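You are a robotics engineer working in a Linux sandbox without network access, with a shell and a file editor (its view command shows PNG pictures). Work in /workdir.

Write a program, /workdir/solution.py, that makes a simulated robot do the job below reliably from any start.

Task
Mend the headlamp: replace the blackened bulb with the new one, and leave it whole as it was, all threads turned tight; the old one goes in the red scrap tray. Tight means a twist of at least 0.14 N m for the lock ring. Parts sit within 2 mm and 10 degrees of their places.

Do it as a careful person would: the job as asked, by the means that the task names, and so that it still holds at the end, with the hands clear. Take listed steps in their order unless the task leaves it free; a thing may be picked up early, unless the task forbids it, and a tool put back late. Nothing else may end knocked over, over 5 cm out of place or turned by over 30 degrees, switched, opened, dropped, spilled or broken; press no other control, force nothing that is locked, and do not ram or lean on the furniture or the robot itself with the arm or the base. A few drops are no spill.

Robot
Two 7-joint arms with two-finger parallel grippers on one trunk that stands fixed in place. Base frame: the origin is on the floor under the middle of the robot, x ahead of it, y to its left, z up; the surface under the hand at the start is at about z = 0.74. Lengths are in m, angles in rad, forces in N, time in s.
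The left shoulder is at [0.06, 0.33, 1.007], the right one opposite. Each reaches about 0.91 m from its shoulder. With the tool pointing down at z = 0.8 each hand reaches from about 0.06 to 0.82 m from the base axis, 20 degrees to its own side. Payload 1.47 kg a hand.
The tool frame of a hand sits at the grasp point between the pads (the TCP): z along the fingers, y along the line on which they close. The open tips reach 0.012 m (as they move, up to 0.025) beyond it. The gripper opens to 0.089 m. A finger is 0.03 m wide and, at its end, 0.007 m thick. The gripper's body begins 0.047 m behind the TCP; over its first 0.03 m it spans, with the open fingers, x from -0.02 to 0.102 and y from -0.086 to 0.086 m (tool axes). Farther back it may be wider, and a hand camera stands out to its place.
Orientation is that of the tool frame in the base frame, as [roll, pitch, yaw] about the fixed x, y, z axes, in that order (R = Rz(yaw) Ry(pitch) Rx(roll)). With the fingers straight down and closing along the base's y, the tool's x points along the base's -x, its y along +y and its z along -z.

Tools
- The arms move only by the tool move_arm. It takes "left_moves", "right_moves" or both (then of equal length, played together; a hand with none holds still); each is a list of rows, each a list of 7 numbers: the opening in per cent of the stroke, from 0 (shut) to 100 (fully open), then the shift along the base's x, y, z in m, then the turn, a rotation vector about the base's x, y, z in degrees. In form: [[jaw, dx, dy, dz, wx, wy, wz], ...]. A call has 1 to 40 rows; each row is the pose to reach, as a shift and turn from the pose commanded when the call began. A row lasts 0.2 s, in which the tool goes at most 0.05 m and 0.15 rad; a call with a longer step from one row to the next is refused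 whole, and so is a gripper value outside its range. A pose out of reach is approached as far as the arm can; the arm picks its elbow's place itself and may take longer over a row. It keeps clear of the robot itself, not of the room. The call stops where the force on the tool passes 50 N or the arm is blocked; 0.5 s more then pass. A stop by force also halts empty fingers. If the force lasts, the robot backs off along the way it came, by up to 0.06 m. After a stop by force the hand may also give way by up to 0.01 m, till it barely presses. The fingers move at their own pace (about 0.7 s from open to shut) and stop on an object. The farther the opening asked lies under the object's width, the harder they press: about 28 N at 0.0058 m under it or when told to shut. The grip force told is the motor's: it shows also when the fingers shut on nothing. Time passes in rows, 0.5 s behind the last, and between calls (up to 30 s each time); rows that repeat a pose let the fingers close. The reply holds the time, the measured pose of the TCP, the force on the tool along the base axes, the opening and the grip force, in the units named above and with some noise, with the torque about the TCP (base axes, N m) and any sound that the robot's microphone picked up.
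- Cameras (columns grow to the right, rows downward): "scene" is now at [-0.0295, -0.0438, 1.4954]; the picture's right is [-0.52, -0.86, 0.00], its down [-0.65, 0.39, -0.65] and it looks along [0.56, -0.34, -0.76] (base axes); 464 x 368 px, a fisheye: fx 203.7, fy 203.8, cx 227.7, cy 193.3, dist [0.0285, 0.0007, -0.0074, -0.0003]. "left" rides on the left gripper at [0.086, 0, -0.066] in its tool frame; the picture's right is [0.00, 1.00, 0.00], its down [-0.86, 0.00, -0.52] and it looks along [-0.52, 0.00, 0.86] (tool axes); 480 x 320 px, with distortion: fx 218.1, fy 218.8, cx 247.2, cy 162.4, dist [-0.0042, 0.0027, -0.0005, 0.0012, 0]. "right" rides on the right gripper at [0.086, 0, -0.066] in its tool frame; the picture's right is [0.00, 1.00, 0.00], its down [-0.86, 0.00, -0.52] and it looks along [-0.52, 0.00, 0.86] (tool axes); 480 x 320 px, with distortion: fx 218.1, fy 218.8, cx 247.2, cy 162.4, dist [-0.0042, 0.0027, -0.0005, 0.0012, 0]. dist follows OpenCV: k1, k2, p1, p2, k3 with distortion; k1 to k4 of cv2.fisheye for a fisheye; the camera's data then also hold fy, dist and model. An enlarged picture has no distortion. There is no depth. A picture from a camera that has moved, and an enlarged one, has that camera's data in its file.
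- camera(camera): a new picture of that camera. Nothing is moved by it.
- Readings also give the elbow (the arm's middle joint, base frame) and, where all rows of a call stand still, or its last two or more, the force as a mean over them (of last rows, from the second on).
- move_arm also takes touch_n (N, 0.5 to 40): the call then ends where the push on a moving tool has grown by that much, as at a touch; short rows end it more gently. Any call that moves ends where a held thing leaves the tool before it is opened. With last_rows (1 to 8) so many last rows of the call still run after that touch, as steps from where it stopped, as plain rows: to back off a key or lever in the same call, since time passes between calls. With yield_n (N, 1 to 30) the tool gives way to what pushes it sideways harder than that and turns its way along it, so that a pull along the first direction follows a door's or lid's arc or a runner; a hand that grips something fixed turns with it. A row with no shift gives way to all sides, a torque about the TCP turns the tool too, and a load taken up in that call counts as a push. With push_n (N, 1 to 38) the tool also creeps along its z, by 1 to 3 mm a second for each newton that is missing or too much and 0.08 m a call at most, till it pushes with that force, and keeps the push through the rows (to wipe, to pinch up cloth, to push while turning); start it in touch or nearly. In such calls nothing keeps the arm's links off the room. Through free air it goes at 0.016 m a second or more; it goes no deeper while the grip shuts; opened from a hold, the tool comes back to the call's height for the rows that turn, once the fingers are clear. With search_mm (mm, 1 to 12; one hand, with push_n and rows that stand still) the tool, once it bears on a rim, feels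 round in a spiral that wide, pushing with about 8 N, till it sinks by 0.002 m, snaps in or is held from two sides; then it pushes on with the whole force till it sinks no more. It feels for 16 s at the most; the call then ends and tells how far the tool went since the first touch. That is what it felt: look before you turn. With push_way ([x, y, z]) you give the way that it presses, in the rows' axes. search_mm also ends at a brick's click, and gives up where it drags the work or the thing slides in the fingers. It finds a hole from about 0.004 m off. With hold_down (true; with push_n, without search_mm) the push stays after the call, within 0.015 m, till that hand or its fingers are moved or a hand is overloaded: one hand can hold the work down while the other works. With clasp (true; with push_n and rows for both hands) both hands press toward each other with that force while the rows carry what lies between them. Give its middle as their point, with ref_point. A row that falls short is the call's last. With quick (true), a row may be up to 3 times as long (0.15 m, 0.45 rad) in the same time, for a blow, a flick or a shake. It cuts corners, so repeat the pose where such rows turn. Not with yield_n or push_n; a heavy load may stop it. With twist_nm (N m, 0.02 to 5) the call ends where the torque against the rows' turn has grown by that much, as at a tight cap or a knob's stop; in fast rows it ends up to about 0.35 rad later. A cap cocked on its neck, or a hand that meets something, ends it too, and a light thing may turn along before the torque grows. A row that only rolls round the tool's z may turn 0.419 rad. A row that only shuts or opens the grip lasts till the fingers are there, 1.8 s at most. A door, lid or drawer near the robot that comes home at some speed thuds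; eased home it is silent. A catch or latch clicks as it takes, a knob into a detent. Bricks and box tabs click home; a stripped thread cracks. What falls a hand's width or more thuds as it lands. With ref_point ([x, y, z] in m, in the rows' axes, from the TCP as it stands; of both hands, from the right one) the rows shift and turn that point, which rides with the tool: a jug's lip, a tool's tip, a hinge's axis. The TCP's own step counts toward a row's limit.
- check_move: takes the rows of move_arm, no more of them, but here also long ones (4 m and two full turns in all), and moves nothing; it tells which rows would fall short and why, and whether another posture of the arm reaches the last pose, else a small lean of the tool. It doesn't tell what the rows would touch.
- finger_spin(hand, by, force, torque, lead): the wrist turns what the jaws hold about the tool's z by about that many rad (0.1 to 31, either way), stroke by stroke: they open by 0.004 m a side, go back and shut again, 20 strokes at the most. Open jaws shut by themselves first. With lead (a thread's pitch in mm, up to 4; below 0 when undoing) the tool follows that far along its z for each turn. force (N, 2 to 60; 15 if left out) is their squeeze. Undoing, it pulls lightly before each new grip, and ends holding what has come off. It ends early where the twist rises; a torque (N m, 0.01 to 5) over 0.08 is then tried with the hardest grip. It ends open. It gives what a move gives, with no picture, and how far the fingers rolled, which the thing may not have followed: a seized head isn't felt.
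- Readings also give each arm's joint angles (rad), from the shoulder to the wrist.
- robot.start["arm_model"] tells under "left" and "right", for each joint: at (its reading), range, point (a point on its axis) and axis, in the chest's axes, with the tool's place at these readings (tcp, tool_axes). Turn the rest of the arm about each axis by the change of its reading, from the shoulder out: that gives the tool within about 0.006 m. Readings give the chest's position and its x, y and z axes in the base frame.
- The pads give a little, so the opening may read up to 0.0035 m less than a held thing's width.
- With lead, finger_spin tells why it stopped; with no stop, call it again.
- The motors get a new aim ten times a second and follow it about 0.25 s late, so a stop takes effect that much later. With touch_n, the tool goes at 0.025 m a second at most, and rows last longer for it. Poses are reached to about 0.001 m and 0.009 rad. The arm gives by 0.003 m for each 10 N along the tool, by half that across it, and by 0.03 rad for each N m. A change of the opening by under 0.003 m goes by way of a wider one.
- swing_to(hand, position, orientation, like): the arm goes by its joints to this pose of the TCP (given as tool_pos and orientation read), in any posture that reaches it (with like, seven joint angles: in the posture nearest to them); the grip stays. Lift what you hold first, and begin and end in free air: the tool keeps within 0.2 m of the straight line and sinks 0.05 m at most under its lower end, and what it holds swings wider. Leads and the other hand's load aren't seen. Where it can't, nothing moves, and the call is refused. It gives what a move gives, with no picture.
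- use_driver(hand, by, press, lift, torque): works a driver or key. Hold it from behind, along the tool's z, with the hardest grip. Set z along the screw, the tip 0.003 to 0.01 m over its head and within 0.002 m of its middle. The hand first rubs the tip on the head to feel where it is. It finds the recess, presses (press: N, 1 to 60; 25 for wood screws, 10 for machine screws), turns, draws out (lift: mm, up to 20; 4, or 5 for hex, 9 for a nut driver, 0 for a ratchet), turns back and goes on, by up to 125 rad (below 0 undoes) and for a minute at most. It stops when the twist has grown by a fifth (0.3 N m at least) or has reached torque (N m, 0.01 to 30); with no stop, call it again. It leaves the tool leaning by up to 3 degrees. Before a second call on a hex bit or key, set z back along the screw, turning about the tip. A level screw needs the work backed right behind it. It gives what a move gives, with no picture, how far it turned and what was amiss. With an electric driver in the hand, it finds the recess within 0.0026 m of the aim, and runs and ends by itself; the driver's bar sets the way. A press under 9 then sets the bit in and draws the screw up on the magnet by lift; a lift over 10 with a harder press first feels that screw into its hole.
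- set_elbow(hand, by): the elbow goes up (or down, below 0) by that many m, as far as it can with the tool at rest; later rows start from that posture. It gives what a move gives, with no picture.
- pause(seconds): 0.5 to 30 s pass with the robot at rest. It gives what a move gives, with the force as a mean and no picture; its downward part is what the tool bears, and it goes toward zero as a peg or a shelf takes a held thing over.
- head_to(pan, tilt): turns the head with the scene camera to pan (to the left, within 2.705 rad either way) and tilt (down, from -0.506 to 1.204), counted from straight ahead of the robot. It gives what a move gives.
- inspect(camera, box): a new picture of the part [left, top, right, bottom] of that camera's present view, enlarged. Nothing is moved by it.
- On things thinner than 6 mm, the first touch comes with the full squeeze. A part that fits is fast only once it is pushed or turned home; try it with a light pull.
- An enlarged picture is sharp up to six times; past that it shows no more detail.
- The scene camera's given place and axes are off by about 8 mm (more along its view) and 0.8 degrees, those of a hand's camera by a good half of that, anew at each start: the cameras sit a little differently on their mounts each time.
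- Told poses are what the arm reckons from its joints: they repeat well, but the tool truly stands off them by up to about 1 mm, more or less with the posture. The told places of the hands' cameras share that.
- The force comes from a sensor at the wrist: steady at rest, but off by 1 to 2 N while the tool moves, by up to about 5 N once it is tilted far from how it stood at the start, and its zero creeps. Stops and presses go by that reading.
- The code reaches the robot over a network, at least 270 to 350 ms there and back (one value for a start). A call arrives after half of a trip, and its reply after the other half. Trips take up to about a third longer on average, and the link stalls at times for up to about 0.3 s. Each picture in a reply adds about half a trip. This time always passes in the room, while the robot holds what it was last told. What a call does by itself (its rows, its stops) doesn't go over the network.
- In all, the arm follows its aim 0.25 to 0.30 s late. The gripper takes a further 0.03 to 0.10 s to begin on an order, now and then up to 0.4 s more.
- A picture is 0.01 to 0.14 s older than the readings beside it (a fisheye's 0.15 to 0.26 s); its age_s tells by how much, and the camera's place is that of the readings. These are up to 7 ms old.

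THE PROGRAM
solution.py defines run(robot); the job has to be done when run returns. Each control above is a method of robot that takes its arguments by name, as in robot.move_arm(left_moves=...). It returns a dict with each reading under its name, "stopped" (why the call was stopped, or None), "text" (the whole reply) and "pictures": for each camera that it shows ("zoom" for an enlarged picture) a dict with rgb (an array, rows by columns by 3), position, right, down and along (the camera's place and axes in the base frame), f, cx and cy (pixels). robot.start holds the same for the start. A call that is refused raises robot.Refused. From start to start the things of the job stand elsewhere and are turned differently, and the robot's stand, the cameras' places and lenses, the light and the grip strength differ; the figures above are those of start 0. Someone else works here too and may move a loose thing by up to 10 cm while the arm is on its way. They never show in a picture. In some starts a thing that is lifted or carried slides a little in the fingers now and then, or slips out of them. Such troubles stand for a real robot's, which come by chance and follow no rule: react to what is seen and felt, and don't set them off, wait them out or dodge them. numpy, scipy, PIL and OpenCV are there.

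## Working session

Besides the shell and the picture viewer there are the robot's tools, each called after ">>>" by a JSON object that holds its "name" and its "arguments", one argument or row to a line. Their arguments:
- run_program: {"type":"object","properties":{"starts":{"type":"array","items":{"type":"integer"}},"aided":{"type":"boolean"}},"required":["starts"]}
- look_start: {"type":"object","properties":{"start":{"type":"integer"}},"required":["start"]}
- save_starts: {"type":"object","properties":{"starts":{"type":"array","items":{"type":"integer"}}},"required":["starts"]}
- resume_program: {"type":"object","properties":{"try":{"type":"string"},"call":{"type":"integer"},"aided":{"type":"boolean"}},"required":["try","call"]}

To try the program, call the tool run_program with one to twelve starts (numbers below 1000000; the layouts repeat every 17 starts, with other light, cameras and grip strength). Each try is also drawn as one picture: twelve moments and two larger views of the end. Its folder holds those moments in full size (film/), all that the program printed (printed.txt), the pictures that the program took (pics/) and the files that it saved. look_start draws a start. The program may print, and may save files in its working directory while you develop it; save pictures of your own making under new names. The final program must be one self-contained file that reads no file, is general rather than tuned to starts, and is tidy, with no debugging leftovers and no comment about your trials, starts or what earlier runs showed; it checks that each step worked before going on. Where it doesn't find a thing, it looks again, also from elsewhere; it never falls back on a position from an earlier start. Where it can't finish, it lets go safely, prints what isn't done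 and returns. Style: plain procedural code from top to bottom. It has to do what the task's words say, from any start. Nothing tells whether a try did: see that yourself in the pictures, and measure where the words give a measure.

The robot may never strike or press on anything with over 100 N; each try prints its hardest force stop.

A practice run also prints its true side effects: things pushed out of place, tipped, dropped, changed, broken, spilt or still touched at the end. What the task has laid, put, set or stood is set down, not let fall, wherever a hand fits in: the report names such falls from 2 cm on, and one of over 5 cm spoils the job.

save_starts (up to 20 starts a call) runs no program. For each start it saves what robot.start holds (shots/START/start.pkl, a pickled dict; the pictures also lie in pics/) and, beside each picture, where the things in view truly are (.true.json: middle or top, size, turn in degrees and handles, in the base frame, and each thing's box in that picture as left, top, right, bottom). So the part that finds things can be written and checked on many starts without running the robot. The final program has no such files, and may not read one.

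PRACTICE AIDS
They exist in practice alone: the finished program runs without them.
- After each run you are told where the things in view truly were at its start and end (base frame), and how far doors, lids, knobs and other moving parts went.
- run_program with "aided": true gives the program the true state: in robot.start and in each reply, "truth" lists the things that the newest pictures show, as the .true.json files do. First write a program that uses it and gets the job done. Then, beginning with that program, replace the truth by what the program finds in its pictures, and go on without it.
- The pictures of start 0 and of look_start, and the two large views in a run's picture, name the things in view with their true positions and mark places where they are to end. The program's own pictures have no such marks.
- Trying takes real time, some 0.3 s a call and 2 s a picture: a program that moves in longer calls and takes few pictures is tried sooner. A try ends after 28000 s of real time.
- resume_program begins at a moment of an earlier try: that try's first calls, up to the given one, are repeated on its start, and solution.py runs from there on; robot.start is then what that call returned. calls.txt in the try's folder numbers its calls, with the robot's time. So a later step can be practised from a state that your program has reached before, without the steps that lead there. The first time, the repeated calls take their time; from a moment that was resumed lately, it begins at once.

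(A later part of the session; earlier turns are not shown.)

```bash
cd /workdir && cat src/c_see.py src/d_fit.py; cat dev/drops.py dev/tail.py dev/build.sh; cat /tmp/f.sh
```

```text
# ---------------------------------------------------------------- pictures

def told_camera(picture):
    pose = shift(*picture["position"])
    axes = np.c_[picture["right"], picture["down"], picture["along"]]
    pose[:3, :3] = Rotation.from_matrix(axes).as_matrix()
    return pose


def make_view(picture, camera):
    """An enlarged picture with its camera's pose, ready for measuring."""
    tones = cv2.GaussianBlur(16 * np.sqrt(picture["rgb"].astype(np.float32)), (0, 0), 1.0)
    return {"camera": camera, "f": picture["f"], "centre": np.array([picture["cx"], picture["cy"]]),
            "rgb": picture["rgb"], "tones": tones, "gradients": {}}


def project(view, points):
    local = (np.asarray(points) - view["camera"][:3, 3]) @ view["camera"][:3, :3]
    return view["centre"] + view["f"] * local[..., :2] / np.maximum(local[..., 2:], 1e-3)


def on_level(view, pixels, height):
    """Where the rays through these pixels meet a level plane."""
    flat = (np.atleast_2d(pixels) - view["centre"]) / view["f"]
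    rays = np.c_[flat, np.ones(len(flat))] @ view["camera"][:3, :3].T
    return place(view["camera"]) + rays * (height - view["camera"][2, 3]) / np.minimum(rays[:, 2:], -1e-3)


def sample(image, pixels):
    flat = pixels.reshape(-1, 2).astype(np.float32)
    padded = np.resize(flat, (len(flat) // 1024 + 1, 1024, 2))
    values = cv2.remap(image, padded, None, cv2.INTER_LINEAR).reshape(-1, *image.shape[2:])
    return values[:len(flat)].reshape(*pixels.shape[:-1], *image.shape[2:])


def in_picture(view, pixels):
    return ((pixels > 3) & (pixels < np.array(view["rgb"].shape[1::-1]) - 4)).all(-1)


def hand_view(hand, point, half):
    """Enlarged picture by a hand's camera of what lies within `half` of a point."""
    lens = state["lens"][hand]
    camera = tool(hand) @ state["mount"][hand]
    local = apply(inverse(camera), point)
    size = np.array(lens["rgb"].shape[1::-1])
    extent = size / 2 * min(1.0, 2 * half * lens["f"] / local[2] / size[1])
    middle = np.clip([lens["cx"], lens["cy"]] + lens["f"] * local[:2] / local[2], extent, size - extent)
    box = np.r_[middle - extent, middle + extent].round().astype(int).tolist()
    return make_view(robot.inspect(camera=hand, box=box)["pictures"]["zoom"], camera)


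def head_view(point, zoom):
    """Enlarged picture by the head's camera round a point."""
    lens = state["lens"]["scene"]
    local = apply(inverse(told_camera(lens)), point)
    off_axis = np.arctan2(length(local[:2]), local[2])
    size = np.array(lens["rgb"].shape[1::-1])
    extent = size / 2 / zoom
    middle = [lens["cx"], lens["cy"]] + lens["f"] * off_axis * local[:2] / length(local[:2])
    middle = np.clip(middle, extent, size - extent)
    box = np.r_[middle - extent, middle + extent].round().astype(int).tolist()
    picture = robot.inspect(camera="scene", box=box)["pictures"]["zoom"]
    return make_view(picture, told_camera(picture))




# ---------------------------------------------------------------- shapes

def line(start, end, count):
    """Points along a straight edge, each with the edge's direction."""
    start, end = np.array(start, float), np.array(end, float)
    points = start + (np.arange(count)[:, None] + 0.5) / count * (end - start)
    return np.c_[points, np.tile((end - start) / length(end - start), (count, 1))]


def circle(radius, height, count=48):
    angle = (np.arange(count) + 0.5) * 2 * np.pi / count
    x, y, zero = np.cos(angle), np.sin(angle), np.zeros(count)
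    return np.c_[radius * x, radius * y, zero + height, -y, x, zero]


def carry(pose, edges):
    return np.c_[apply(pose, edges[:, :3]), edges[:, 3:] @ pose[:3, :3].T]


def box_edges(low, high, count):
    corners = grid(*zip(low, high))
    return np.vstack([line(a, b, count) for a in corners for b in corners
                      if (a != b).sum() == 1 and (b - a).sum() > 1.0])


def box_points(low, high):
    return grid(*[np.linspace(a, b, int(np.sqrt(b - a) / 2) + 2) for a, b in zip(low, high)])


def box_distance(points, low, high):
    beyond = np.maximum(np.array(low) - points, points - np.array(high))
    return length(np.maximum(beyond, 0)) + np.minimum(beyond.max(-1), 0)


def solid(profile=(), rings=(), sides=(), boxes=(), slots=(), count=4):
    """A shape, given in mm: a turned profile of (radius, height), with boxes added and slots cut.

    Rings and sides number the profile's corners and stretches that show as edges. A box is
    (bearing, low corner, high corner), a slot (bearing, half width, depth).
    """
    shape = {"boxes": boxes, "slots": slots, "sides": [profile[k] + profile[k + 1] for k in sides], "field": None}
    if profile:
        corners = np.array(profile, float)
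        shape["bottom"] = corners[:, 1].min() - 40
        cells = ((np.vstack([corners, corners[::-1] * [-1, 1]]) - [0, shape["bottom"]]) * 10).round().astype(np.int32)
        filled = cv2.fillPoly(np.zeros(cells.max(0)[::-1] + 400, np.uint8), [cells], 1)
        outer, inner = (cv2.distanceTransform(mask, cv2.DIST_L2, 5) for mask in (1 - filled, filled))
        shape["field"] = (outer - inner + filled) / 10
    edges = [np.zeros((0, 6))] + [circle(*profile[k]) for k in rings]
    edges += [carry(turn(z=angle), box_edges(low, high, count)) for angle, low, high in boxes]
    edges += [carry(turn(z=angle), line([16, y, z], [21.5, y, z], 6))
              for angle, half, depth in slots for y in (-half, half) for z in (0, -depth)]
    edges = np.vstack(edges)
    shape["edges"] = edges[abs(distance(shape, edges[:, :3] * MM)) < 0.2 * MM] * [MM, MM, MM, 1, 1, 1]
    shape["points"] = MM * np.vstack([circle(*corner, 12)[:, :3] for corner in profile]
                                     + [apply(turn(z=angle), box_points(low, high)) for angle, low, high in boxes])
    return shape


def distance(shape, points):
    """Signed distance of points, given in the shape's frame, from its surface."""
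    points = points / MM
    result = np.full(points.shape[:-1], 1000.0)
    if shape["field"] is not None:
        rows, columns = shape["field"].shape
        row = np.clip((points[..., 2] - shape["bottom"]) * 10 + 0.5, 0, rows - 1).astype(int)
        column = np.minimum(length(points[..., :2]) * 10 + 0.5, columns - 1).astype(int)
        result = shape["field"][row, column]
    for angle, low, high in shape["boxes"]:
        result = np.minimum(result, box_distance(points @ turn(z=angle)[:3, :3], low, high))
    for angle, half, depth in shape["slots"]:
        result = np.maximum(result, -box_distance(points @ turn(z=angle)[:3, :3], (0, -half, -depth), (99, half, 99)))
    return result * MM


def outline(shape, pose, view, others=()):
    """The edges of a shape, in its own frame, that a camera sees past it and past other shapes."""
    eye = apply(inverse(pose), place(view["camera"]))
    edges = [shape["edges"]]
    for r0, z0, r1, z1 in np.array(shape["sides"]).reshape(-1, 4) * MM:
        grazing = np.degrees(np.arccos(np.clip((r0 + (r1 - r0) * (eye[2] - z0) / (z1 - z0)) / length(eye[:2]), -1, 1)))
        edges += [carry(turn(z=bearing(eye) + way * grazing), line([r0, 0, z0], [r1, 0, z1], 10)) for way in (1, -1)]
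    edges = np.vstack(edges)
    rays = eye - edges[:, :3]
    steps = 0.5 * MM * 1.22 ** np.arange(26)
    passed = edges[:, None, :3] + steps[:, None] * (rays / length(rays)[:, None])[:, None]
    seen = distance(shape, passed).min(1) > -0.2 * MM
    for other, other_pose in others:
        seen &= distance(other, apply(inverse(other_pose) @ pose, passed)).min(1) > -0.2 * MM
    return edges[seen]


BULB_PROFILE = [(0, 17.75), (7.95, 17.75), (8.95, 16.75), (8.95, 0), (14.8, 0), (14.8, -3.25), (10.9, -3.25),
                (9.45, -12.3), (8, -12.3), (8, -38), (5.5, -44), (0, -46)]
TABS = [(0, 4.0), (112, 3.0), (-112, 3.0)]
BULB_BODY = solid(BULB_PROFILE, rings=(2, 3, 4, 5, 7), sides=(2, 6, 8))
BULB = solid(BULB_PROFILE, rings=(2, 3, 4, 5, 7), sides=(2, 6, 8),
             boxes=[(angle, (14.3, -half, -3.25), (20.5, half, 0)) for angle, half in TABS]
             + [(angle, (5.2, -3.5, 17.75), (6.0, 3.5, 24.75)) for angle in (180, 90, -90)])
SOCKET = solid([(11.4, -30), (11.4, -3.78), (15.4, -3.78), (15.4, 0), (22, 0), (22, -14.3), (27.5, -14.3),
                (27.5, -21.5), (27.5, -30)], rings=(1, 3, 4, 6), sides=(4,),
               slots=[(angle, half + 0.5, 3.78) for angle, half in TABS])
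RING = solid([(11.1, -3), (11.1, 0), (26.4, 0), (27, -1), (27, -15.2), (22.5, -15.2), (22.5, -3)],
             rings=(1, 2, 4, 5), sides=(3,))
BOOT = solid([(0, 51.5), (15.5, 51.5), (15, 49), (15, 34), (31.5, 27), (31.5, 4), (32.4, 4), (32.4, 0), (0, 0)],
             rings=(1, 4, 7), sides=(2, 4))
LAMP = solid([(0, -20.7), (28, -20.7), (48.6, -30.7), (61, -41.7), (79, -69.7), (79, -86.7), (84.5, -86.7),
              (84.5, -96.7), (0, -96.7)], rings=(6,), boxes=[(0, (-95, -95, -113.7), (95, 95, -96.7))], count=16)
TRAY = solid(boxes=[(angle, (half - 4, -across, 0), (half, across, 26))
                    for angle, half, across in ((0, 70, 55), (90, 55, 70), (180, 70, 55), (270, 55, 70))])
FINGER_EDGES = np.vstack([line(np.multiply(a, [1, way, 1]) * MM, np.multiply(b, [1, way, 1]) * MM, 12)
                          for way in (1, -1) for a, b in [
                              ((-8.97, 43.85, 9.83), (9.02, 44.11, 10.34)),
                              ((-13.61, 44.1, 3.47), (-14.68, 44.54, -21.49)),
                              ((16.21, 51.23, 7.48), (15.92, 51.45, -1.52)),
                              ((15.58, 47.4, 10.29), (15.56, 49.9, 10.31)),
                              ((8.02, 58.28, -4.51), (8.05, 58.37, -21.5))]])


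@lru_cache
def gripper(width, fingers_only=False):
    """The hand's shape in the tool frame, at an opening given in mm."""
    pad, tip = width / 2, finger_reach(width * MM) / MM
    finger = [((-15.5, pad, tip - 5), (15.5, pad + 8, tip)), ((-15.5, pad, tip - 40), (15.5, pad + 13.5, tip - 6))]
    body = [((-16, 0, -47), (16, pad + 42, tip - 45)), ((-36, 0, -150), (36, 62, -47))]
    boxes = [(angle, *box) for angle in (0, 180) for box in finger + ([] if fingers_only else body)]
    return solid(boxes=boxes + ([] if fingers_only else [(0, (36, -24, -100), (104, 24, -47))]))


# ---------------------------------------------------------------- fitting shapes to pictures

def project_edges(view, edges):
    """Pixels of edge points, and the unit normals of the edges in the picture."""
    pixels = project(view, edges[..., :3])
    along = project(view, edges[..., :3] + 0.1 * MM * edges[..., 3:]) - pixels
    return pixels, along[..., ::-1] * [1, -1] / (length(along)[..., None] + 1e-9)


def edge_support(view, pixels, normals, blur, contrast=12):
    """How well the picture has edges with these normals at these pixels, -1 to 1. Few points count for less."""
    if blur not in view["gradients"]:
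        tones = cv2.GaussianBlur(view["tones"], (0, 0), blur)
        gx, gy = cv2.Sobel(tones, -1, 1, 0) / 8, cv2.Sobel(tones, -1, 0, 1) / 8
        tensor = np.dstack([(gx * gx).mean(2), (gx * gy).mean(2), (gy * gy).mean(2)])
        view["gradients"][blur] = tensor * np.float32(2 * np.pi * (1 + blur ** 2))
    xx, xy, yy = np.moveaxis(sample(view["gradients"][blur], pixels), -1, 0)
    x, y = np.moveaxis(normals.astype(np.float32), -1, 0)
    across = xx * x ** 2 + xy * (2 * x * y) + yy * y ** 2
    surplus = np.sqrt(np.maximum(across, 0)) - np.sqrt(np.maximum(xx + yy - across, 0))
    return np.tanh(surplus / contrast).sum(-1) / max(pixels.shape[-2], 100)


def match(edges_of, pose, views, half, slack):
    """The shift of a pose at which all pictures together support its edges best, and that support."""
    pixel = length(place(pose) - place(views[0]["camera"])) / views[0]["f"]
    blur = max(1.5, round(half / 14 / pixel))
    steps = span(half / pixel, 1.3 * blur)
    shifts = grid(steps, steps, steps) * pixel
    total = -0.002 * ((shifts / MM / slack[:3]) ** 2).sum(1)
    for view in views:
        pixels, normals = project_edges(view, carry(pose, edges_of(pose, view)))
        scores = edge_support(view, pixels + grid(steps, steps)[:, None, ::-1], normals, blur)
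        offsets = project(view, place(pose) + shifts) - project(view, place(pose))
        total += sample(scores.reshape(len(steps), -1), (offsets - steps[0]) / (1.3 * blur))
    return shifts[total.argmax()], total.max()


def nearest_edges(view, edges, reach):
    """For each edge point, the picture's likeliest edge within `reach` pixels across it."""
    pixels, normals = project_edges(view, edges)
    offsets = span(reach + 1, 0.5)
    across = pixels[:, None] + offsets[:, None] * normals[:, None]
    tones = sum(sample(view["tones"], across + way * normals[:, None, ::-1] * [1, -1]) for way in (-1.5, 0, 1.5)) / 3
    slope = length(tones[:, 2:] - tones[:, :-2])
    before, at, after = slope[:, :-2], slope[:, 1:-1], slope[:, 2:]
    merit = np.sqrt(at) * np.exp(-0.5 * (offsets[2:-2] / reach) ** 2) * (at >= before) * (at >= after)
    best = np.arange(len(edges)), merit.argmax(1)
    offset = offsets[2:-2][best[1]] + 0.25 * (before - after)[best] / np.minimum((before - 2 * at + after)[best], -1e-6)
    found = (merit[best] > 0) & (at[best] > 2) & in_picture(view, pixels)
    return (pixels + offset[:, None] * normals)[found], normals[found], found


def fit(edges_of, pose, views, moved, slack, wobble=0.4):
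    """Refine a pose, first moved by a shift, till its edges lie on those in the pictures.

    Returns it with its support. The slack is how far the pose may well be off: along the base's axes in mm, then about its own. Each
    picture has a small shift of its own, as the arm stands a little off its reading in each posture.
    """
    def varied(change):
        return shift(*(change[:3] + change[6:]) * MM) @ pose @ turn(*change[3:6])

    change = np.r_[moved / MM, np.zeros(3 + 3 * len(views))]
    stiffness = 1 / np.r_[slack, np.full(3 * len(views), wobble)] ** 2
    parts = [np.r_[0:6, 6 + 3 * k:9 + 3 * k] for k in range(len(views))]
    for reach in (6, 4, 3, 2):
        edges = [edges_of(varied(change[part]), view) for view, part in zip(views, parts)]
        matches = [nearest_edges(view, carry(varied(change[part]), own), reach)
                   for view, part, own in zip(views, parts, edges)]
        for _ in range(3):
            curvature, gradient = np.diag(stiffness), stiffness * change
            for view, part, own, (pixels, normals, found) in zip(views, parts, edges, matches):
                misses = np.array([((project(view, apply(varied(trial), own[found, :3])) - pixels) * normals).sum(1)
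                                   for trial in change[part] + 0.01 * np.eye(10, 9, -1)])
                slopes = (misses[1:] - misses[0]) / 0.01
                weighted = 0.5 * slopes / (1 + (misses[0] / max(0.7, reach / 4)) ** 2)
                curvature[np.ix_(part, part)] += weighted @ slopes.T
                gradient[part] += weighted @ misses[0]
            change -= np.linalg.solve(curvature, gradient)
    scores = [edge_support(view, *project_edges(view, carry(varied(change[part]), own)), 0.5)
              for view, part, own in zip(views, parts, edges)]
    return varied(np.r_[change[:6], 0, 0, 0]), np.mean(scores)


def locate(shape, guesses, views, half, slack, others=()):
    """Search the pictures round each guessed pose, and refine the likeliest. Returns pose and support."""
    def edges_of(pose, view):
        return outline(shape, pose, view, others)

    trials = sorted(((guess, *match(edges_of, guess, views, half, slack)) for guess in guesses), key=lambda t: -t[2])
    fits = [fit(edges_of, guess, views, moved, slack) for guess, moved, _ in trials[:5]]
    fits += [fit(edges_of, pose, views, match(edges_of, pose, views, 3 * MM, slack)[0], slack) for pose, _ in fits]
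    return max(fits, key=lambda result: result[1])


def finger_offset(views):
    """Where the open fingers seem to be in the tool frame, in pictures by a camera at its told place."""
    camera = views[0]["camera"]
    shifts = grid(*[span(16 * MM, 1.4 * MM)] * 3, [0], [0], [0])
    scores = sum(edge_support(view, *project_edges(view, FINGER_EDGES + shifts[:, None]), 3, 60) for view in views)
    edges = carry(inverse(camera), FINGER_EDGES)
    pose, support = fit(lambda pose, view: edges, shift(*shifts[scores.argmax(), :3]) @ camera, views,
                        np.zeros(3), [9, 9, 9, 0.6, 0.6, 0.6], wobble=0.01)
    return pose @ inverse(camera), support


# ================= dev: test drops
import zlib as _zlib
_carry=[None,0]; _count={}; _todo={}
_Rplain=_R
class _R(_Rplain):
    def __init__(s,r):
        _Rplain.__init__(s,r)
        g=np.random.default_rng(_zlib.crc32(r.start['pictures']['scene']['rgb'].tobytes())+SEED)
        opts=[('boot',1),('ring',1),('old bulb',1),('new bulb',1),('ring',2),('boot',2)]
        for k in g.choice(6,NDROP,replace=False): _todo[opts[k]]=g.uniform(0,1)
    def move_arm(s,**a):
        f=_Rplain.__getattr__(s,'move_arm'); k=[q for q in a if 'moves' in q][0]; rows=a[k]
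        if _carry[0] and state['held'] and len(a)==1:
            for i,row in enumerate(rows):
                p=place(tool(k[:-6]))+row[1:4]
                if length((p-_carry[1])[:2])>=_carry[2] and p[2]>_carry[1][2]-0.2:
                    L('DROP',_carry[0],p); print('test drop',_carry[0]); _carry[0]=None
                    x=f(**{k:rows[:i+1]}); w=x[k[:-6]+'_width']
                    f(**{k:[[min(100,100*(w+0.025)/STROKE),0,0,0,0,0,0]]*6})
                    x=f(**{k:[[0,0,0,0,0,0,0]]*6}); x['stopped']='test'; return x
        return f(**a)
_hover=hover_over
def hover_over(hand,goal):
    n=state['held']; _count[n]=_count.get(n,0)+1; key=(n,_count[n])
    if key in _todo:
        p=place(tool(hand)); _carry[:]=[key,p,0.95*_todo.pop(key)*length((place(tool_for(goal))-p)[:2])]
        try: return _hover(hand,goal)
        except Setback:
            _count[n]-=1; raise
        finally: _carry[0]=None
    return _hover(hand,goal)
SEED=0; NDROP=2


# ================= dev logging
import time as _time, pickle as _pickle, traceback as _tb
_log=None; _n=[0]
np.set_printoptions(precision=1,suppress=True,linewidth=200)
def L(*a):
    global _log
    if _log is None: _log=open('log.txt','w')
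    print('%6.1f c%d'%(state['reply']['time'],_n[0]),*a,file=_log); _log.flush()
def P(p):
    r,y=lean_and_yaw(p); return '%s tilt %.1f@%.0f yaw %.1f'%(place(p)*1000,tilt(p),bearing(p[:3,2]),y)
class _R:
    def __init__(s,r): s.r=r; s.start=r.start; s.Refused=r.Refused
    def __getattr__(s,k):
        def f(**a):
            _n[0]+=1; x=getattr(s.r,k)(**a)
            if k in('move_arm','pause','finger_spin','set_elbow','swing_to'):
                h='left' if 'left_moves' in a else 'right' if 'right_moves' in a else a.get('hand',state['hand']); state['reply']=x; T=tool(h)
                t=x['text']; heard=t[t.index('heard'):].split('\n')[0][:60] if 'heard' in t else ''
                L('   ',h[0],len(a.get(h+'_moves',[])),{q:v for q,v in a.items() if 'moves' not in q} or '',P(T@FINGERS_DOWN),'q3 %.0f q5 %.0f q6 %.0f q7 %.0f roll %.0f st %.0f w %.1f'%(*np.degrees(reading(h,'joint angles')[[2,4,5,6]]),roll(h,T),stretch(h,T)*1000,reading(h,'width')*1000),'F',reading(h,'contact_force'),'Mz %.3f'%reading(h,'wrist_torque')[2],x['stopped'] or '',heard,'SHORT' if 'as far as the arm' in t and k!='set_elbow' else '')
            return x
        return f
_locate=locate
def locate(shape,guesses,views,half,slack,others=()):
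    t=_time.time(); pose,sup=_locate(shape,guesses,views,half,slack,others)
    nm={id(v):k for k,v in SHAPES.items()}.get(id(shape),'body').split()[-1]
    L('LOCATE',nm,len(guesses),len(views),P(pose),'sup %.2f'%sup,('moved %s %s'%((place(pose)-place(guesses[0]))*1000,rotation_vector(pose@inverse(guesses[0])))) if len(views)==1 else '','%.1fs'%(_time.time()-t))
    ims=[]
    for v in views:
        im=v['rgb'].copy()
        for u in project(v,apply(pose,outline(shape,pose,v,others)[:,:3])): cv2.circle(im,tuple(np.clip(np.round(u*16),-9999,99999).astype(int).tolist()),8,(0,255,0),-1,cv2.LINE_AA,4)
        ims.append(im)
    if nm!='body':
        cv2.imwrite('fit_%03d_%s.jpg'%(_n[0],nm),np.hstack([cv2.resize(i,(480,320)) for i in ims])[...,::-1])
    ids={id(v):k for k,v in SHAPES.items()}
    _pickle.dump(dict(shape=nm,guesses=guesses,views=[{k:v[k] for k in('camera','f','centre','rgb')} for v in views],half=half,slack=slack,pose=pose,sup=sup,others=[(ids.get(id(s),s if s['field'] is None else None),p) for s,p in others]),open('fit_%03d_%s.pkl'%(_n[0],nm),'wb'))
    return pose,sup
def _wrap(k):
    f=globals()[k]
    def g(*a,**kw):
        t=_time.time(); L('>',k,*[x for x in a if isinstance(x,(str,int,float))])
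        if k in('plan','lower','find','work_on','recover','tighten'): _pickle.dump(dict(things=things,state={q:v for q,v in state.items() if q not in('reply','lens')}),open('snap_%03d.pkl'%_n[0],'wb'))
        try: x=f(*a,**kw)
        except (Setback,GiveUp) as e:
            L('!!',k,e); raise
        if k=='plan': L('  plan',x[0],'tool',P(things[a[0]]@x[1][0]@FINGERS_DOWN),'slant %.0f w %.0f'%(tilt(x[1][0]@FINGERS_DOWN),x[1][1]*1000),'goal',P(x[2]),'%.1fs'%(_time.time()-t))
        if k=='look_at_tray': L('  tray',P(things['tray']))
        if k in('bear','snug'): L('  ->',x)
        if k=='lower': L('  over %.1f'%(x*1000))
        if k=='finger_offset': L('  cal',place(x[0])*1000,round(x[1],2))
        if k=='measure_in_hand': L('  in hand',P(FINGERS_DOWN@state['in hand']))
        return x
    globals()[k]=g
for _k in 'plan grasp lift lower release find examine recover finger_offset measure_in_hand wind_back work_on tighten unscrew feel_in bear snug look_at_tray'.split():
    if _k in globals(): _wrap(_k)
_run=run
def run(r):
    try: _run(_R(r))
    except Exception:
        L(_tb.format_exc()); raise
    finally:
        for k,p in things.items(): L('END',k,P(p))
        _pickle.dump(dict(things=things,state={k:v for k,v in state.items() if k not in('reply',)}),open('end.pkl','wb'))
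#!/bin/bash
cd /workdir; cat src/*.py > final.py
if [ "$1" = final ]; then cp final.py solution.py; else cat final.py dev/tail.py $1 > solution.py; fi
python3 -c "import ast;ast.parse(open('/workdir/solution.py').read())" && python3 -c "import sys;sys.path.insert(0,'/workdir');import solution" && wc -l final.py
sed 's/tilt /t/; s/stopped in row/STOP/' | cut -c1-${1:-170}
```

```bash
cd /workdir && ls runs | tail -30; ls runs/038_start22 | head -50; wc -l runs/038_start22/log.txt
```

```text
036_start3
036_start4
036_start5
036_start6
036_start7
036_start8
037_start11
037_start12
037_start14
037_start15
037_start16
037_start18
037_start19
037_start2
037_start20
037_start3
037_start5
037_start8
038_start15
038_start19
038_start21
038_start22
038_start23
038_start24
038_start25
038_start27
038_start28
038_start29
038_start30
038_start5
calls.txt
end.pkl
film
film.png
fit_028_boot.jpg
fit_028_boot.pkl
fit_052_body.pkl
fit_052_bulb.jpg
fit_052_bulb.pkl
fit_058_boot.jpg
fit_058_boot.pkl
fit_068_boot.jpg
fit_068_boot.pkl
fit_081_boot.jpg
fit_081_boot.pkl
fit_084_ring.jpg
fit_084_ring.pkl
fit_104_ring.jpg
fit_104_ring.pkl
fit_117_ring.jpg
fit_117_ring.pkl
fit_123_body.pkl
fit_123_bulb.jpg
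fit_123_bulb.pkl
fit_131_bulb.jpg
fit_131_bulb.pkl
fit_150_body.pkl
fit_150_bulb.jpg
fit_150_bulb.pkl
fit_162_body.pkl
fit_162_bulb.jpg
fit_162_bulb.pkl
fit_167_bulb.jpg
fit_167_bulb.pkl
fit_175_bulb.jpg
fit_175_bulb.pkl
fit_192_body.pkl
fit_192_bulb.jpg
fit_192_bulb.pkl
fit_199_bulb.jpg
fit_199_bulb.pkl
fit_222_body.pkl
fit_222_bulb.jpg
fit_222_bulb.pkl
fit_229_bulb.jpg
fit_229_bulb.pkl
fit_238_bulb.jpg
fit_238_bulb.pkl
fit_255_body.pkl
fit_255_bulb.jpg
367 runs/038_start22/log.txt
```

```bash
cd /workdir && cat runs/038_start22/printed.txt | head -40; grep -n "" runs/038_start22/log.txt | sed -n 215,345p | /tmp/f.sh 200
```

```text
test drop ('old bulb', 1)
Setback: the old bulb has slipped out of the fingers
test drop ('new bulb', 1)
Setback: the new bulb has slipped out of the fingers
Setback: the left arm fell short of its goal
Setback: the left arm was stopped on its way
Setback: the left arm was stopped on its way
Setback: the left arm was stopped on its way
Setback: the left arm was stopped on its way
Setback: the left arm was stopped on its way
Setback: the left arm was stopped on its way
Setback: the left arm was stopped on its way
Stopped, as too many setbacks with the new bulb. Not done: new bulb into the socket, lock ring on and tight, boot on.
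Setback: the left arm was stopped on its way
Setback: the left arm fell short of its goal
Setback: the left arm fell short of its goal
215: 476.3 c190     r 0 {'hand': 'right', 'by': 0.2} [ 676.  -380.7  876.9] t0.4@-98 yaw 117.5 q3 -23 q5 16 q6 62 q7 49 roll 238 st 554 w 88.4 F [ 0.2 -0.4  0.1] Mz 0.000   
216: 476.3 c192 LOCATE body 206 3 [ 665.1 -335.7  760.2] t79.5@-100 yaw -3.5 sup 0.57  38.8s
217: 476.3 c192 LOCATE bulb 60 3 [ 665.1 -335.7  760.3] t79.4@-100 yaw 91.4 sup 0.62  28.5s
218: 476.3 c192 > look_at_tray
219: 499.0 c193     r 4  [ 679.3 -344.   864. ] t0.1@82 yaw 120.5 q3 -22 q5 15 q6 61 q7 50 roll 238 st 553 w 88.4 F [0.1 0.  0.2] Mz 0.010   
220: 499.0 c194   tray [ 658.7 -314.5  744. ] t0.0@0 yaw 89.8
221: 499.0 c194 > work_on new bulb
222: 499.0 c194 > plan new bulb
223: 499.0 c194   plan left tool [705.5  83.7 815.7] t7.8@58 yaw 57.4 slant 8 w 18 goal [660.2 -49.3 854.6] tilt 0.0@0 yaw 179.9 28.2s
224: 499.0 c194 > grasp left new bulb
225: 512.8 c195     r 27  [ 400.3 -499.9 1029.7] t0.1@147 yaw -71.7 q3 -26 q5 -10 q6 74 q7 -126 roll 45 st 406 w 88.4 F [ 0.3 -0.1  0.2] Mz 0.010   
226: 514.4 c196     l 2  [ 400.6  500.2 1030. ] t0.4@-60 yaw 71.4 q3 -29 q5 -11 q6 74 q7 -125 roll 45 st 407 w 34.1 F [-0.5 -0.5 -0.5] Mz -0.010   
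227: 516.1 c197     l 0 {'hand': 'left', 'by': 0.2} [ 400.7  500.1 1029.9] t0.5@-52 yaw 71.4 q3 -8 q5 -3 q6 73 q7 -132 roll 45 st 408 w 34.1 F [-0.4 -0.3 -0.9] Mz -0.010   
228: 521.2 c198     l 21  [708.3  88.5 855.6] t7.8@59 yaw 57.6 q3 11 q5 -2 q6 75 q7 -103 roll 78 st 630 w 34.1 F [-0.3 -0.7 -0.8] Mz -0.020   
229: 521.2 c199 LOCATE bulb 1 1 [703.3  80.8 786.8] t0.3@179 yaw 67.2 sup 0.59 moved [-0.4 -0.2  0. ] [-0.1 -0.1 -0.2] 1.7s
230: 523.6 c200     l 3  [707.4  88.4 855.1] t7.8@58 yaw 57.1 q3 11 q5 -2 q6 75 q7 -103 roll 78 st 630 w 34.1 F [-0.6 -0.3 -0.5] Mz -0.010   
231: 526.5 c201     l 7 {'touch_n': 8} [705.4  83.6 815.4] t7.8@58 yaw 57.1 q3 11 q5 -2 q6 70 q7 -103 roll 78 st 625 w 34.1 F [-0.5 -0.4 -0.6] Mz -0.010   
232: 527.9 c202     l 3  [705.4  83.2 816.1] t8.2@60 yaw 57.1 q3 12 q5 -2 q6 69 q7 -103 roll 78 st 624 w 34.1 F [-0.2 -0.5 -0.5] Mz -0.020   
233: 529.6 c203     l 2  [705.5  83.3 816.2] t8.2@60 yaw 57.1 q3 12 q5 -2 q6 69 q7 -103 roll 78 st 624 w 17.9 F [-0.4 -0.5 -0.4] Mz -0.010   
234: 529.6 c203 > lift left 20
235: 532.3 c204     l 9 {'touch_n': 20} [705.6  83.4 827.5] t8.2@60 yaw 57.1 q3 12 q5 -2 q6 71 q7 -103 roll 78 st 625 w 17.9 F [-0.1 -0.1 -1. ] Mz -0.020   
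236: 534.4 c205     l 6  [704.6  82.7 874.7] t8.2@60 yaw 57.1 q3 12 q5 -2 q6 77 q7 -103 roll 78 st 631 w 17.9 F [-0.3 -0.5 -0.9] Mz -0.020   
237: 534.4 c205 DROP ('new bulb', 1) [0.7 0.1 0.9]
238: 536.4 c206     l 3  [659.6 100.9 934.7] t8.0@61 yaw 57.0 q3 13 q5 -0 q6 74 q7 -103 roll 78 st 597 w 17.9 F [-0.3 -0.4 -1. ] Mz -0.010   
239: 538.9 c207     l 6  [659.6 100.7 934.2] t8.0@61 yaw 57.0 q3 13 q5 -0 q6 74 q7 -103 roll 78 st 597 w 42.8 F [-0.1 -0.4 -1.2] Mz -0.020  heard: thud 
240: 541.4 c208     l 6  [659.6 100.7 934.2] t8.0@61 yaw 57.0 q3 13 q5 -0 q6 74 q7 -103 roll 78 st 597 w 0.0 F [-0.2 -0.3 -1. ] Mz -0.020   
241: 541.4 c208 > recover left
242: 542.8 c209     l 2  [659.6 100.7 934.2] t8.0@61 yaw 57.0 q3 13 q5 -0 q6 74 q7 -103 roll 78 st 597 w 16.0 F [-0.3 -0.5 -1.1] Mz -0.010   
243: 544.9 c210     l 6  [661.8 103.5 964.4] t8.0@61 yaw 57.0 q3 14 q5 -0 q6 79 q7 -103 roll 78 st 608 w 16.0 F [-0.1 -0.6 -0.7] Mz -0.020   
244: 544.9 c210 > find new bulb
245: 544.9 c210 > examine new bulb True
246: 547.5 c211     l 8  [ 637.5   83.4 1035.6] t0.4@-120 yaw 28.8 q3 17 q5 -10 q6 88 q7 -123 roll 52 st 617 w 16.0 F [-0.3 -0.4 -1. ] Mz -0.010   
247: 549.4 c212     l 2  [ 637.5   83.5 1035.4] t0.4@-120 yaw 28.8 q3 17 q5 -10 q6 88 q7 -123 roll 52 st 617 w 88.8 F [-0.1 -0.5 -0.9] Mz -0.010   
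248: 554.6 c215     l 16  [684.4  70.  987.7] t3.5@154 yaw 123.3 q3 2 q5 -1 q6 81 q7 -34 roll 146 st 626 w 88.8 F [-0.2 -0.2 -0.8] Mz -0.010   
249: 557.3 c218     l 3  [676.8  73.3 988.4] t3.4@156 yaw 123.4 q3 2 q5 -1 q6 79 q7 -34 roll 146 st 619 w 88.8 F [-0.6 -0.5 -0.4] Mz 0.000   
250: 561.8 c219     l 18  [692.7 151.5 950.5] t11.8@161 yaw -138.8 q3 -14 q5 10 q6 56 q7 51 roll 237 st 559 w 88.8 F [-0.7 -0.2 -0.7] Mz 0.010   
251: 563.5 c220     l 4  [723.7 142.8 910.2] t12.0@161 yaw -138.8 q3 -13 q5 11 q6 54 q7 51 roll 237 st 578 w 88.8 F [-0.6  0.  -1. ] Mz 0.010   
252: 563.5 c222 LOCATE body 232 3 [706.5 114.2 760.3] t70.5@-23 yaw 2.7 sup 0.47  48.8s
253: 563.5 c222 LOCATE bulb 60 3 [706.4 114.1 760.6] t70.8@-22 yaw -22.0 sup 0.52  25.2s
254: 563.5 c222 > plan new bulb
255: 563.5 c222   plan right tool [719.5  99.9 781.5] t29.3@-116 yaw -13.2 slant 75 w 18 goal [481.4  90.9 760.7] tilt 79.0@160 yaw 130.0 9.2s
256: 563.5 c222 > grasp right new bulb
257: 593.6 c223     l 26  [ 400.4  499.6 1029.9] t0.1@110 yaw 71.6 q3 -29 q5 -11 q6 74 q7 -125 roll 45 st 407 w 88.8 F [-0.4 -0.4 -0.6] Mz -0.010   
258: 595.2 c224     l 0 {'hand': 'left', 'by': 0.2} [ 400.5  499.6 1030.1] t0.1@110 yaw 71.7 q3 -7 q5 -2 q6 73 q7 -133 roll 45 st 407 w 88.8 F [-0.6 -0.5 -1.2] Mz -0.010   
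259: 596.8 c225     r 2  [ 400.2 -499.8 1029.7] t0.1@147 yaw -71.7 q3 -26 q5 -10 q6 74 q7 -126 roll 45 st 406 w 26.4 F [-0.1 -0.1  0.4] Mz 0.000   
260: 598.7 c226     r 3  [ 389.8 -494.6 1029.7] t0.1@147 yaw -71.7 q3 -25 q5 -10 q6 74 q7 -125 roll 45 st 397 w 26.4 F [ 0.6 -0.2  0.3] Mz 0.010   
261: 604.4 c227     r 24  [669.7  56.8 876.3] t29.2@-116 yaw -13.4 q3 0 q5 29 q6 35 q7 -159 roll 46 st 556 w 26.4 F [0.2 0.  0.2] Mz 0.000   
262: 606.3 c228     r 5  [711.   81.7 816.5] t29.4@-116 yaw -13.2 q3 1 q5 27 q6 36 q7 -157 roll 46 st 600 w 26.4 F [ 0.  -0.2  0. ] Mz 0.000   
263: 606.3 c229 LOCATE bulb 1 1 [706.2 114.4 760.7] t70.7@-22 yaw -21.8 sup 0.66 moved [-0.2  0.3  0.1] [ 0.  -0.1  0.2] 0.7s
264: 608.6 c230     r 3  [710.8  82.9 816.5] t29.4@-116 yaw -12.8 q3 1 q5 27 q6 36 q7 -157 roll 45 st 601 w 26.4 F [ 0.  -0.4  0.1] Mz 0.000   
265: 611.5 c231     r 7 {'touch_n': 8} [720.  100.3 781.6] t29.2@-115 yaw -12.9 q3 -1 q5 28 q6 38 q7 -156 roll 46 st 620 w 26.4 F [-0.2 -0.2 -0.1] Mz -0.020   
266: 613.0 c232     r 3  [718.7 100.2 781.6] t29.3@-116 yaw -13.3 q3 -1 q5 28 q6 36 q7 -156 roll 46 st 617 w 26.4 F [ 0.2 -0.2  0.2] Mz 0.010   
267: 614.5 c233     r 2  [718.7 100.2 781.6] t29.4@-116 yaw -13.3 q3 -1 q5 28 q6 36 q7 -156 roll 46 st 617 w 17.5 F [0.4 0.2 0.4] Mz 0.000   
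268: 614.5 c233 > lift right 20
269: 617.1 c234     r 9 {'touch_n': 20} [718.6 100.3 793.3] t29.3@-116 yaw -13.2 q3 -1 q5 28 q6 37 q7 -155 roll 46 st 616 w 17.5 F [ 0.4 -0.3 -0.2] Mz 0.020   
270: 619.2 c235     r 6  [718.8 100.2 840.1] t29.3@-116 yaw -13.2 q3 -1 q5 26 q6 41 q7 -153 roll 46 st 616 w 17.5 F [ 0.2 -0.3  0. ] Mz 0.010   
271: 626.8 c236     r 33  [463.7  97.7 839.3] t4.1@157 yaw 159.9 q3 -52 q5 35 q6 57 q7 47 roll 247 st 512 w 17.5 F [-0.1 -0.4  0.3] Mz 0.010   
272: 628.6 c237     r 0 {'hand': 'right', 'by': 0.2} [463.9  97.7 839.5] t4.2@158 yaw 159.5 q3 -8 q5 0 q6 50 q7 68 roll 247 st 512 w 17.5 F [ 0.1  0.2 -0.1] Mz 0.000   
273: 628.6 c237 > measure_in_hand right
274: 628.6 c238 LOCATE bulb 4 1 [482.7  90.7 820.9] t78.7@159 yaw 130.5 sup 0.63 moved [ 0.6 -0.1  1.8] [-0.6  1.  -0.1] 3.1s
275: 628.6 c238   in hand [-18.6  -0.1 -20. ] t74.5@-0 yaw -29.1
276: 628.6 c238 > lower right
277: 631.9 c239     r 3  [462.   96.6 833.1] t4.4@173 yaw 160.0 q3 -8 q5 1 q6 47 q7 67 roll 247 st 504 w 17.5 F [ 0.  -0.1  0.1] Mz 0.010   
278: 634.7 c240     r 9 {'touch_n': 5} [462.2  97.5 793.8] t4.4@173 yaw 160.0 q3 -8 q5 1 q6 43 q7 67 roll 247 st 501 w 17.5 F [ 0.3 -0.4  0.2] Mz 0.010   
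279: 636.2 c241     r 3  [462.2  98.  795.1] t5.0@168 yaw 159.9 q3 -8 q5 0 q6 43 q7 68 roll 247 st 501 w 17.5 F [ 0.  -0.2  0. ] Mz 0.010   
280: 640.6 c242     r 28 {'touch_n': 3} [462.7  97.8 779.5] t5.0@168 yaw 159.4 q3 -8 q5 1 q6 41 q7 69 roll 247 st 501 w 17.5 F [ 0.2 -0.1  0.8] Mz 0.010 STOP 18 (right hand): the force on the tool cha
281: 640.6 c242   over 0.4
282: 640.6 c242 > release right
283: 642.0 c243     r 2  [462.7  97.9 779.5] t5.0@168 yaw 159.4 q3 -8 q5 1 q6 41 q7 69 roll 247 st 501 w 33.5 F [0.2 0.1 0.2] Mz 0.000   
284: 644.1 c244     r 6  [458.9  97.9 819. ] t5.0@167 yaw 159.5 q3 -8 q5 0 q6 45 q7 69 roll 248 st 502 w 33.5 F [-0.3 -0.3 -0.1] Mz 0.010   
285: 644.1 c244 > find new bulb
286: 644.1 c244 > examine new bulb True
287: 649.9 c245     r 24  [ 400.1 -500.2 1030.8] t0.3@104 yaw -71.5 q3 -49 q5 -24 q6 79 q7 -113 roll 45 st 407 w 33.5 F [ 0.1 -0.1  0.3] Mz 0.000   
288: 651.7 c246     r 0 {'hand': 'right', 'by': 0.2} [ 400.3 -499.9 1030.5] t0.3@91 yaw -71.5 q3 -20 q5 -7 q6 74 q7 -128 roll 45 st 407 w 33.5 F [ 0.2 -0.2  0.3] Mz 0.000   
289: 656.1 c247     l 17  [440.6  85.8 874.8] t0.1@59 yaw 20.2 q3 20 q5 -2 q6 47 q7 -126 roll 53 st 393 w 88.8 F [-0.1 -0.2 -1.1] Mz -0.010   
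290: 661.3 c250     l 16  [466.7  65.2 881.8] t0.1@23 yaw 113.1 q3 15 q5 -3 q6 50 q7 -32 roll 146 st 427 w 88.8 F [-0.1 -0.5 -0.9] Mz -0.010   
291: 666.5 c253     l 16  [479.9 104.5 869.7] t0.3@79 yaw -151.1 q3 6 q5 -1 q6 48 q7 58 roll 237 st 415 w 88.8 F [-0.4 -0.3 -1. ] Mz -0.010   
292: 666.5 c255 LOCATE body 206 3 [480.5  86.8 751.4] t80.4@160 yaw 3.2 sup 0.33  19.9s
293: 666.5 c255 LOCATE bulb 60 3 [480.5  85.  754.7] t79.5@161 yaw 103.5 sup 0.49  22.1s
294: 666.5 c255 > plan new bulb
295: 666.5 c255   plan left tool [453.3  95.1 769.5] t54.6@159 yaw 162.6 slant 25 w 18 goal [660.2 -49.3 854.6] tilt 0.0@0 yaw -20.1 25.7s
296: 666.5 c255 > grasp left new bulb
297: 696.5 c256     l 2  [479.9 104.5 869.7] t0.3@79 yaw -151.2 q3 6 q5 -1 q6 48 q7 58 roll 237 st 415 w 33.5 F [-0.2 -0.2 -1.1] Mz -0.010   
298: 701.0 c257     l 17  [422.  106.9 793.5] t54.8@159 yaw 163.0 q3 11 q5 -158 q6 36 q7 174 roll 195 st 219 w 33.5 F [ 0.1 -0.1 -0.4] Mz 0.050   
299: 701.0 c258 LOCATE bulb 1 1 [479.9  85.2 754.7] t79.3@160 yaw 103.3 sup 0.38 moved [-0.6  0.2  0. ] [ 0.1  0.2 -0.1] 0.8s
300: 703.4 c259     l 3  [423.1 107.  792.7] t54.1@159 yaw 162.4 q3 11 q5 -159 q6 35 q7 173 roll 194 st 220 w 33.5 F [-0.3  0.  -0.8] Mz 0.050   
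301: 706.2 c260     l 7 {'touch_n': 8} [452.6  95.4 769.2] t54.5@159 yaw 162.4 q3 10 q5 -161 q6 39 q7 173 roll 193 st 259 w 33.5 F [-0.2 -0.1 -0.4] Mz 0.050   
302: 707.7 c261     l 3  [452.7  95.5 769.4] t54.3@158 yaw 162.1 q3 10 q5 -162 q6 38 q7 174 roll 193 st 260 w 33.5 F [-0.1 -0.3 -0.6] Mz 0.080   
303: 709.2 c262     l 2  [452.6  95.5 769.4] t54.3@158 yaw 162.1 q3 10 q5 -162 q6 38 q7 174 roll 193 st 260 w 17.9 F [ 0.1 -0.1 -0.5] Mz 0.060   
304: 709.2 c262 > lift left 20
305: 711.9 c263     l 9 {'touch_n': 20} [452.4  95.4 781.7] t54.3@158 yaw 162.1 q3 10 q5 -162 q6 36 q7 174 roll 193 st 253 w 17.9 F [-0.3 -0.3 -1.1] Mz 0.080   
306: 714.0 c264     l 6  [452.8  95.5 827.1] t54.3@158 yaw 162.1 q3 10 q5 -160 q6 27 q7 171 roll 193 st 233 w 17.9 F [ 0.  -0.2 -0.5] Mz 0.060   
307: 717.2 c265     l 8  [356.9 152.8 967.1] t54.3@158 yaw 162.1 q3 8 q5 -134 q6 -9 q7 141 roll 193 st 113 w 17.9 F [ 0.  -0.4 -0.9] Mz 0.080   
308: 722.3 c266     l 27  [568.6   4.2 966.7] t26.6@-160 yaw 63.4 q3 117 q5 -144 q6 -83 q7 91 roll 96 st 498 w 17.9 F [-0.3  0.3 -1.2] Mz 0.010   SHORT
309: 723.5 c267     l 0 {'hand': 'left', 'by': 0.2} [568.    3.4 967.4] t26.7@-160 yaw 63.4 q3 117 q5 -144 q6 -83 q7 91 roll 96 st 498 w 17.9 F [ 0.1 -0.1 -0.2] Mz 0.020   
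310: 724.6 c268     l 7  [568.    3.4 967.3] t26.7@-160 yaw 63.4 q3 117 q5 -144 q6 -83 q7 91 roll 96 st 498 w 17.9 F [ 0.   0.  -0.5] Mz 0.020   SHORT
311: 725.8 c269     l 0 {'hand': 'left', 'by': 0.2} [568.    3.4 967.3] t26.7@-160 yaw 63.4 q3 117 q5 -144 q6 -83 q7 91 roll 96 st 498 w 17.9 F [ 0.3 -0.1 -0.6] Mz 0.030   
312: 725.8 c269 > recover left
313: 727.9 c270     l 0 {'hand': 'left', 'by': 0.2} [568.    3.4 967.3] t26.7@-160 yaw 63.4 q3 117 q5 -144 q6 -83 q7 91 roll 96 st 498 w 17.9 F [ 0.1  0.2 -0.5] Mz 0.000   
314: 730.9 c271     l 14  [473.3  65.1 847.2] t78.1@-158 yaw 76.7 q3 94 q5 -147 q6 -36 q7 129 roll 109 st 341 w 17.9 F [-0.2 -0.2 -0.8] Mz 0.070   SHORT
315: 732.4 c272     l 0 {'hand': 'left', 'by': 0.2} [473.8  65.2 846.2] t78.0@-158 yaw 76.5 q3 104 q5 -170 q6 -33 q7 150 roll 109 st 342 w 17.9 F [-0.3  0.  -1.2] Mz 0.040   
316: 740.9 c273     l 40  [455.5  74.8 835.2] t88.1@-158 yaw -169.5 q3 105 q5 -170 q6 -37 q7 -87 roll 223 st 342 w 17.9 F [ 0.   0.  -0.8] Mz 0.060 STOP 39 (left hand): the arm was blocked (forearm on
317: 740.9 c273 !! recover the left arm was stopped on its way
318: 740.9 c273 > recover left
319: 743.4 c274     l 0 {'hand': 'left', 'by': 0.2} [456.1  73.1 838.6] t88.2@-158 yaw -169.0 q3 106 q5 -174 q6 -37 q7 -84 roll 224 st 342 w 17.9 F [-0.2  0.3 -0.5] Mz 0.010   
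320: 745.0 c275     l 19  [453.7  74.9 841.7] t89.1@-158 yaw 176.3 q3 106 q5 -173 q6 -38 q7 -100 roll 209 st 342 w 17.9 F [-0.3  0.  -0.6] Mz 0.050 STOP 4 (left hand): the arm was blocked; the command
321: 745.0 c275 !! recover the left arm was stopped on its way
322: 745.0 c275 > recover left
323: 747.3 c276     l 0 {'hand': 'left', 'by': 0.2} [453.6  75.  841.8] t89.1@-158 yaw 176.3 q3 106 q5 -173 q6 -38 q7 -100 roll 209 st 342 w 17.9 F [-0.1  0.3 -0.5] Mz 0.020   
324: 749.3 c277     l 17  [452.6  74.5 846.2] t90.0@-158 yaw 150.8 q3 105 q5 -173 q6 -38 q7 -125 roll 184 st 341 w 17.9 F [ 0.  -0.6 -0.9] Mz 0.140 STOP 6 (left hand): the arm was blocked (forearm on 
325: 749.3 c277 !! recover the left arm was stopped on its way
326: 749.3 c277 > recover left
327: 751.5 c278     l 0 {'hand': 'left', 'by': 0.2} [452.5  74.4 846.4] t90.1@-158 yaw 150.8 q3 105 q5 -173 q6 -38 q7 -125 roll 184 st 341 w 17.9 F [-0.2 -0.4 -1.1] Mz 0.100   
328: 753.0 c279     l 13  [451.9  74.3 848.3] t90.4@-158 yaw 141.3 q3 105 q5 -173 q6 -38 q7 -134 roll 174 st 341 w 17.9 F [-0.4 -0.2 -0.9] Mz 0.070 STOP 4 (left hand): the arm was blocked (forearm on 
329: 753.0 c279 !! recover the left arm was stopped on its way
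330: 753.0 c279 > recover left
331: 755.1 c280     l 0 {'hand': 'left', 'by': 0.2} [452.1  74.4 848.2] t90.4@-158 yaw 141.5 q3 105 q5 -173 q6 -38 q7 -134 roll 175 st 341 w 17.9 F [-0.7 -0.1 -0.9] Mz 0.030   
332: 756.3 c281     l 11  [451.3  74.8 848.9] t90.4@-158 yaw 139.3 q3 105 q5 -174 q6 -38 q7 -136 roll 172 st 340 w 17.9 F [-0.5  0.  -1. ] Mz 0.040 STOP 2 (left hand): the arm was blocked (arm near th
333: 756.3 c281 !! recover the left arm was stopped on its way
334: 756.3 c281 > recover left
335: 758.5 c282     l 0 {'hand': 'left', 'by': 0.2} [451.4  74.6 848.9] t90.4@-158 yaw 139.3 q3 105 q5 -174 q6 -38 q7 -136 roll 172 st 340 w 17.9 F [-0.6 -0.1 -0.9] Mz 0.050   
336: 759.6 c283     l 11  [451.3  74.5 848.7] t90.3@-158 yaw 138.2 q3 106 q5 -174 q6 -38 q7 -137 roll 171 st 340 w 17.9 F [ 0.  -0.3 -0.6] Mz 0.110 STOP 2 (left hand): the arm was blocked (arm near th
337: 759.6 c283 !! recover the left arm was stopped on its way
338: 759.6 c283 > recover left
339: 761.9 c284     l 0 {'hand': 'left', 'by': 0.2} [451.4  74.5 848.8] t90.3@-158 yaw 138.2 q3 106 q5 -174 q6 -38 q7 -137 roll 171 st 340 w 17.9 F [ 0.3 -0.1 -0.8] Mz 0.100   
340: 763.4 c285     l 11  [451.3  70.9 854.6] t91.3@-158 yaw 126.0 q3 105 q5 -176 q6 -39 q7 -147 roll 159 st 341 w 17.9 F [0.2 0.5 0.6] Mz 0.010 STOP 4 (left hand): the arm was blocked (forearm on som
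341: 763.4 c285 !! recover the left arm was stopped on its way
342: 763.4 c285 !! work_on too many setbacks with the new bulb
343: 763.4 c285 > recover left
344: 765.5 c286     l 0 {'hand': 'left', 'by': 0.2} [451.8  70.4 854.5] t91.3@-158 yaw 126.1 q3 105 q5 -176 q6 -39 q7 -147 roll 160 st 342 w 17.9 F [-0.4  0.2 -1.2] Mz 0.020   
345: 767.0 c287     l 9  [451.7  70.5 854.5] t91.3@-158 yaw 115.9 q3 105 q5 -176 q6 -38 q7 -157 roll 149 st 341 w 17.9 F [0.  0.  1.2] Mz 0.060 STOP 4 (left hand): the arm was blocked (forearm on some
```

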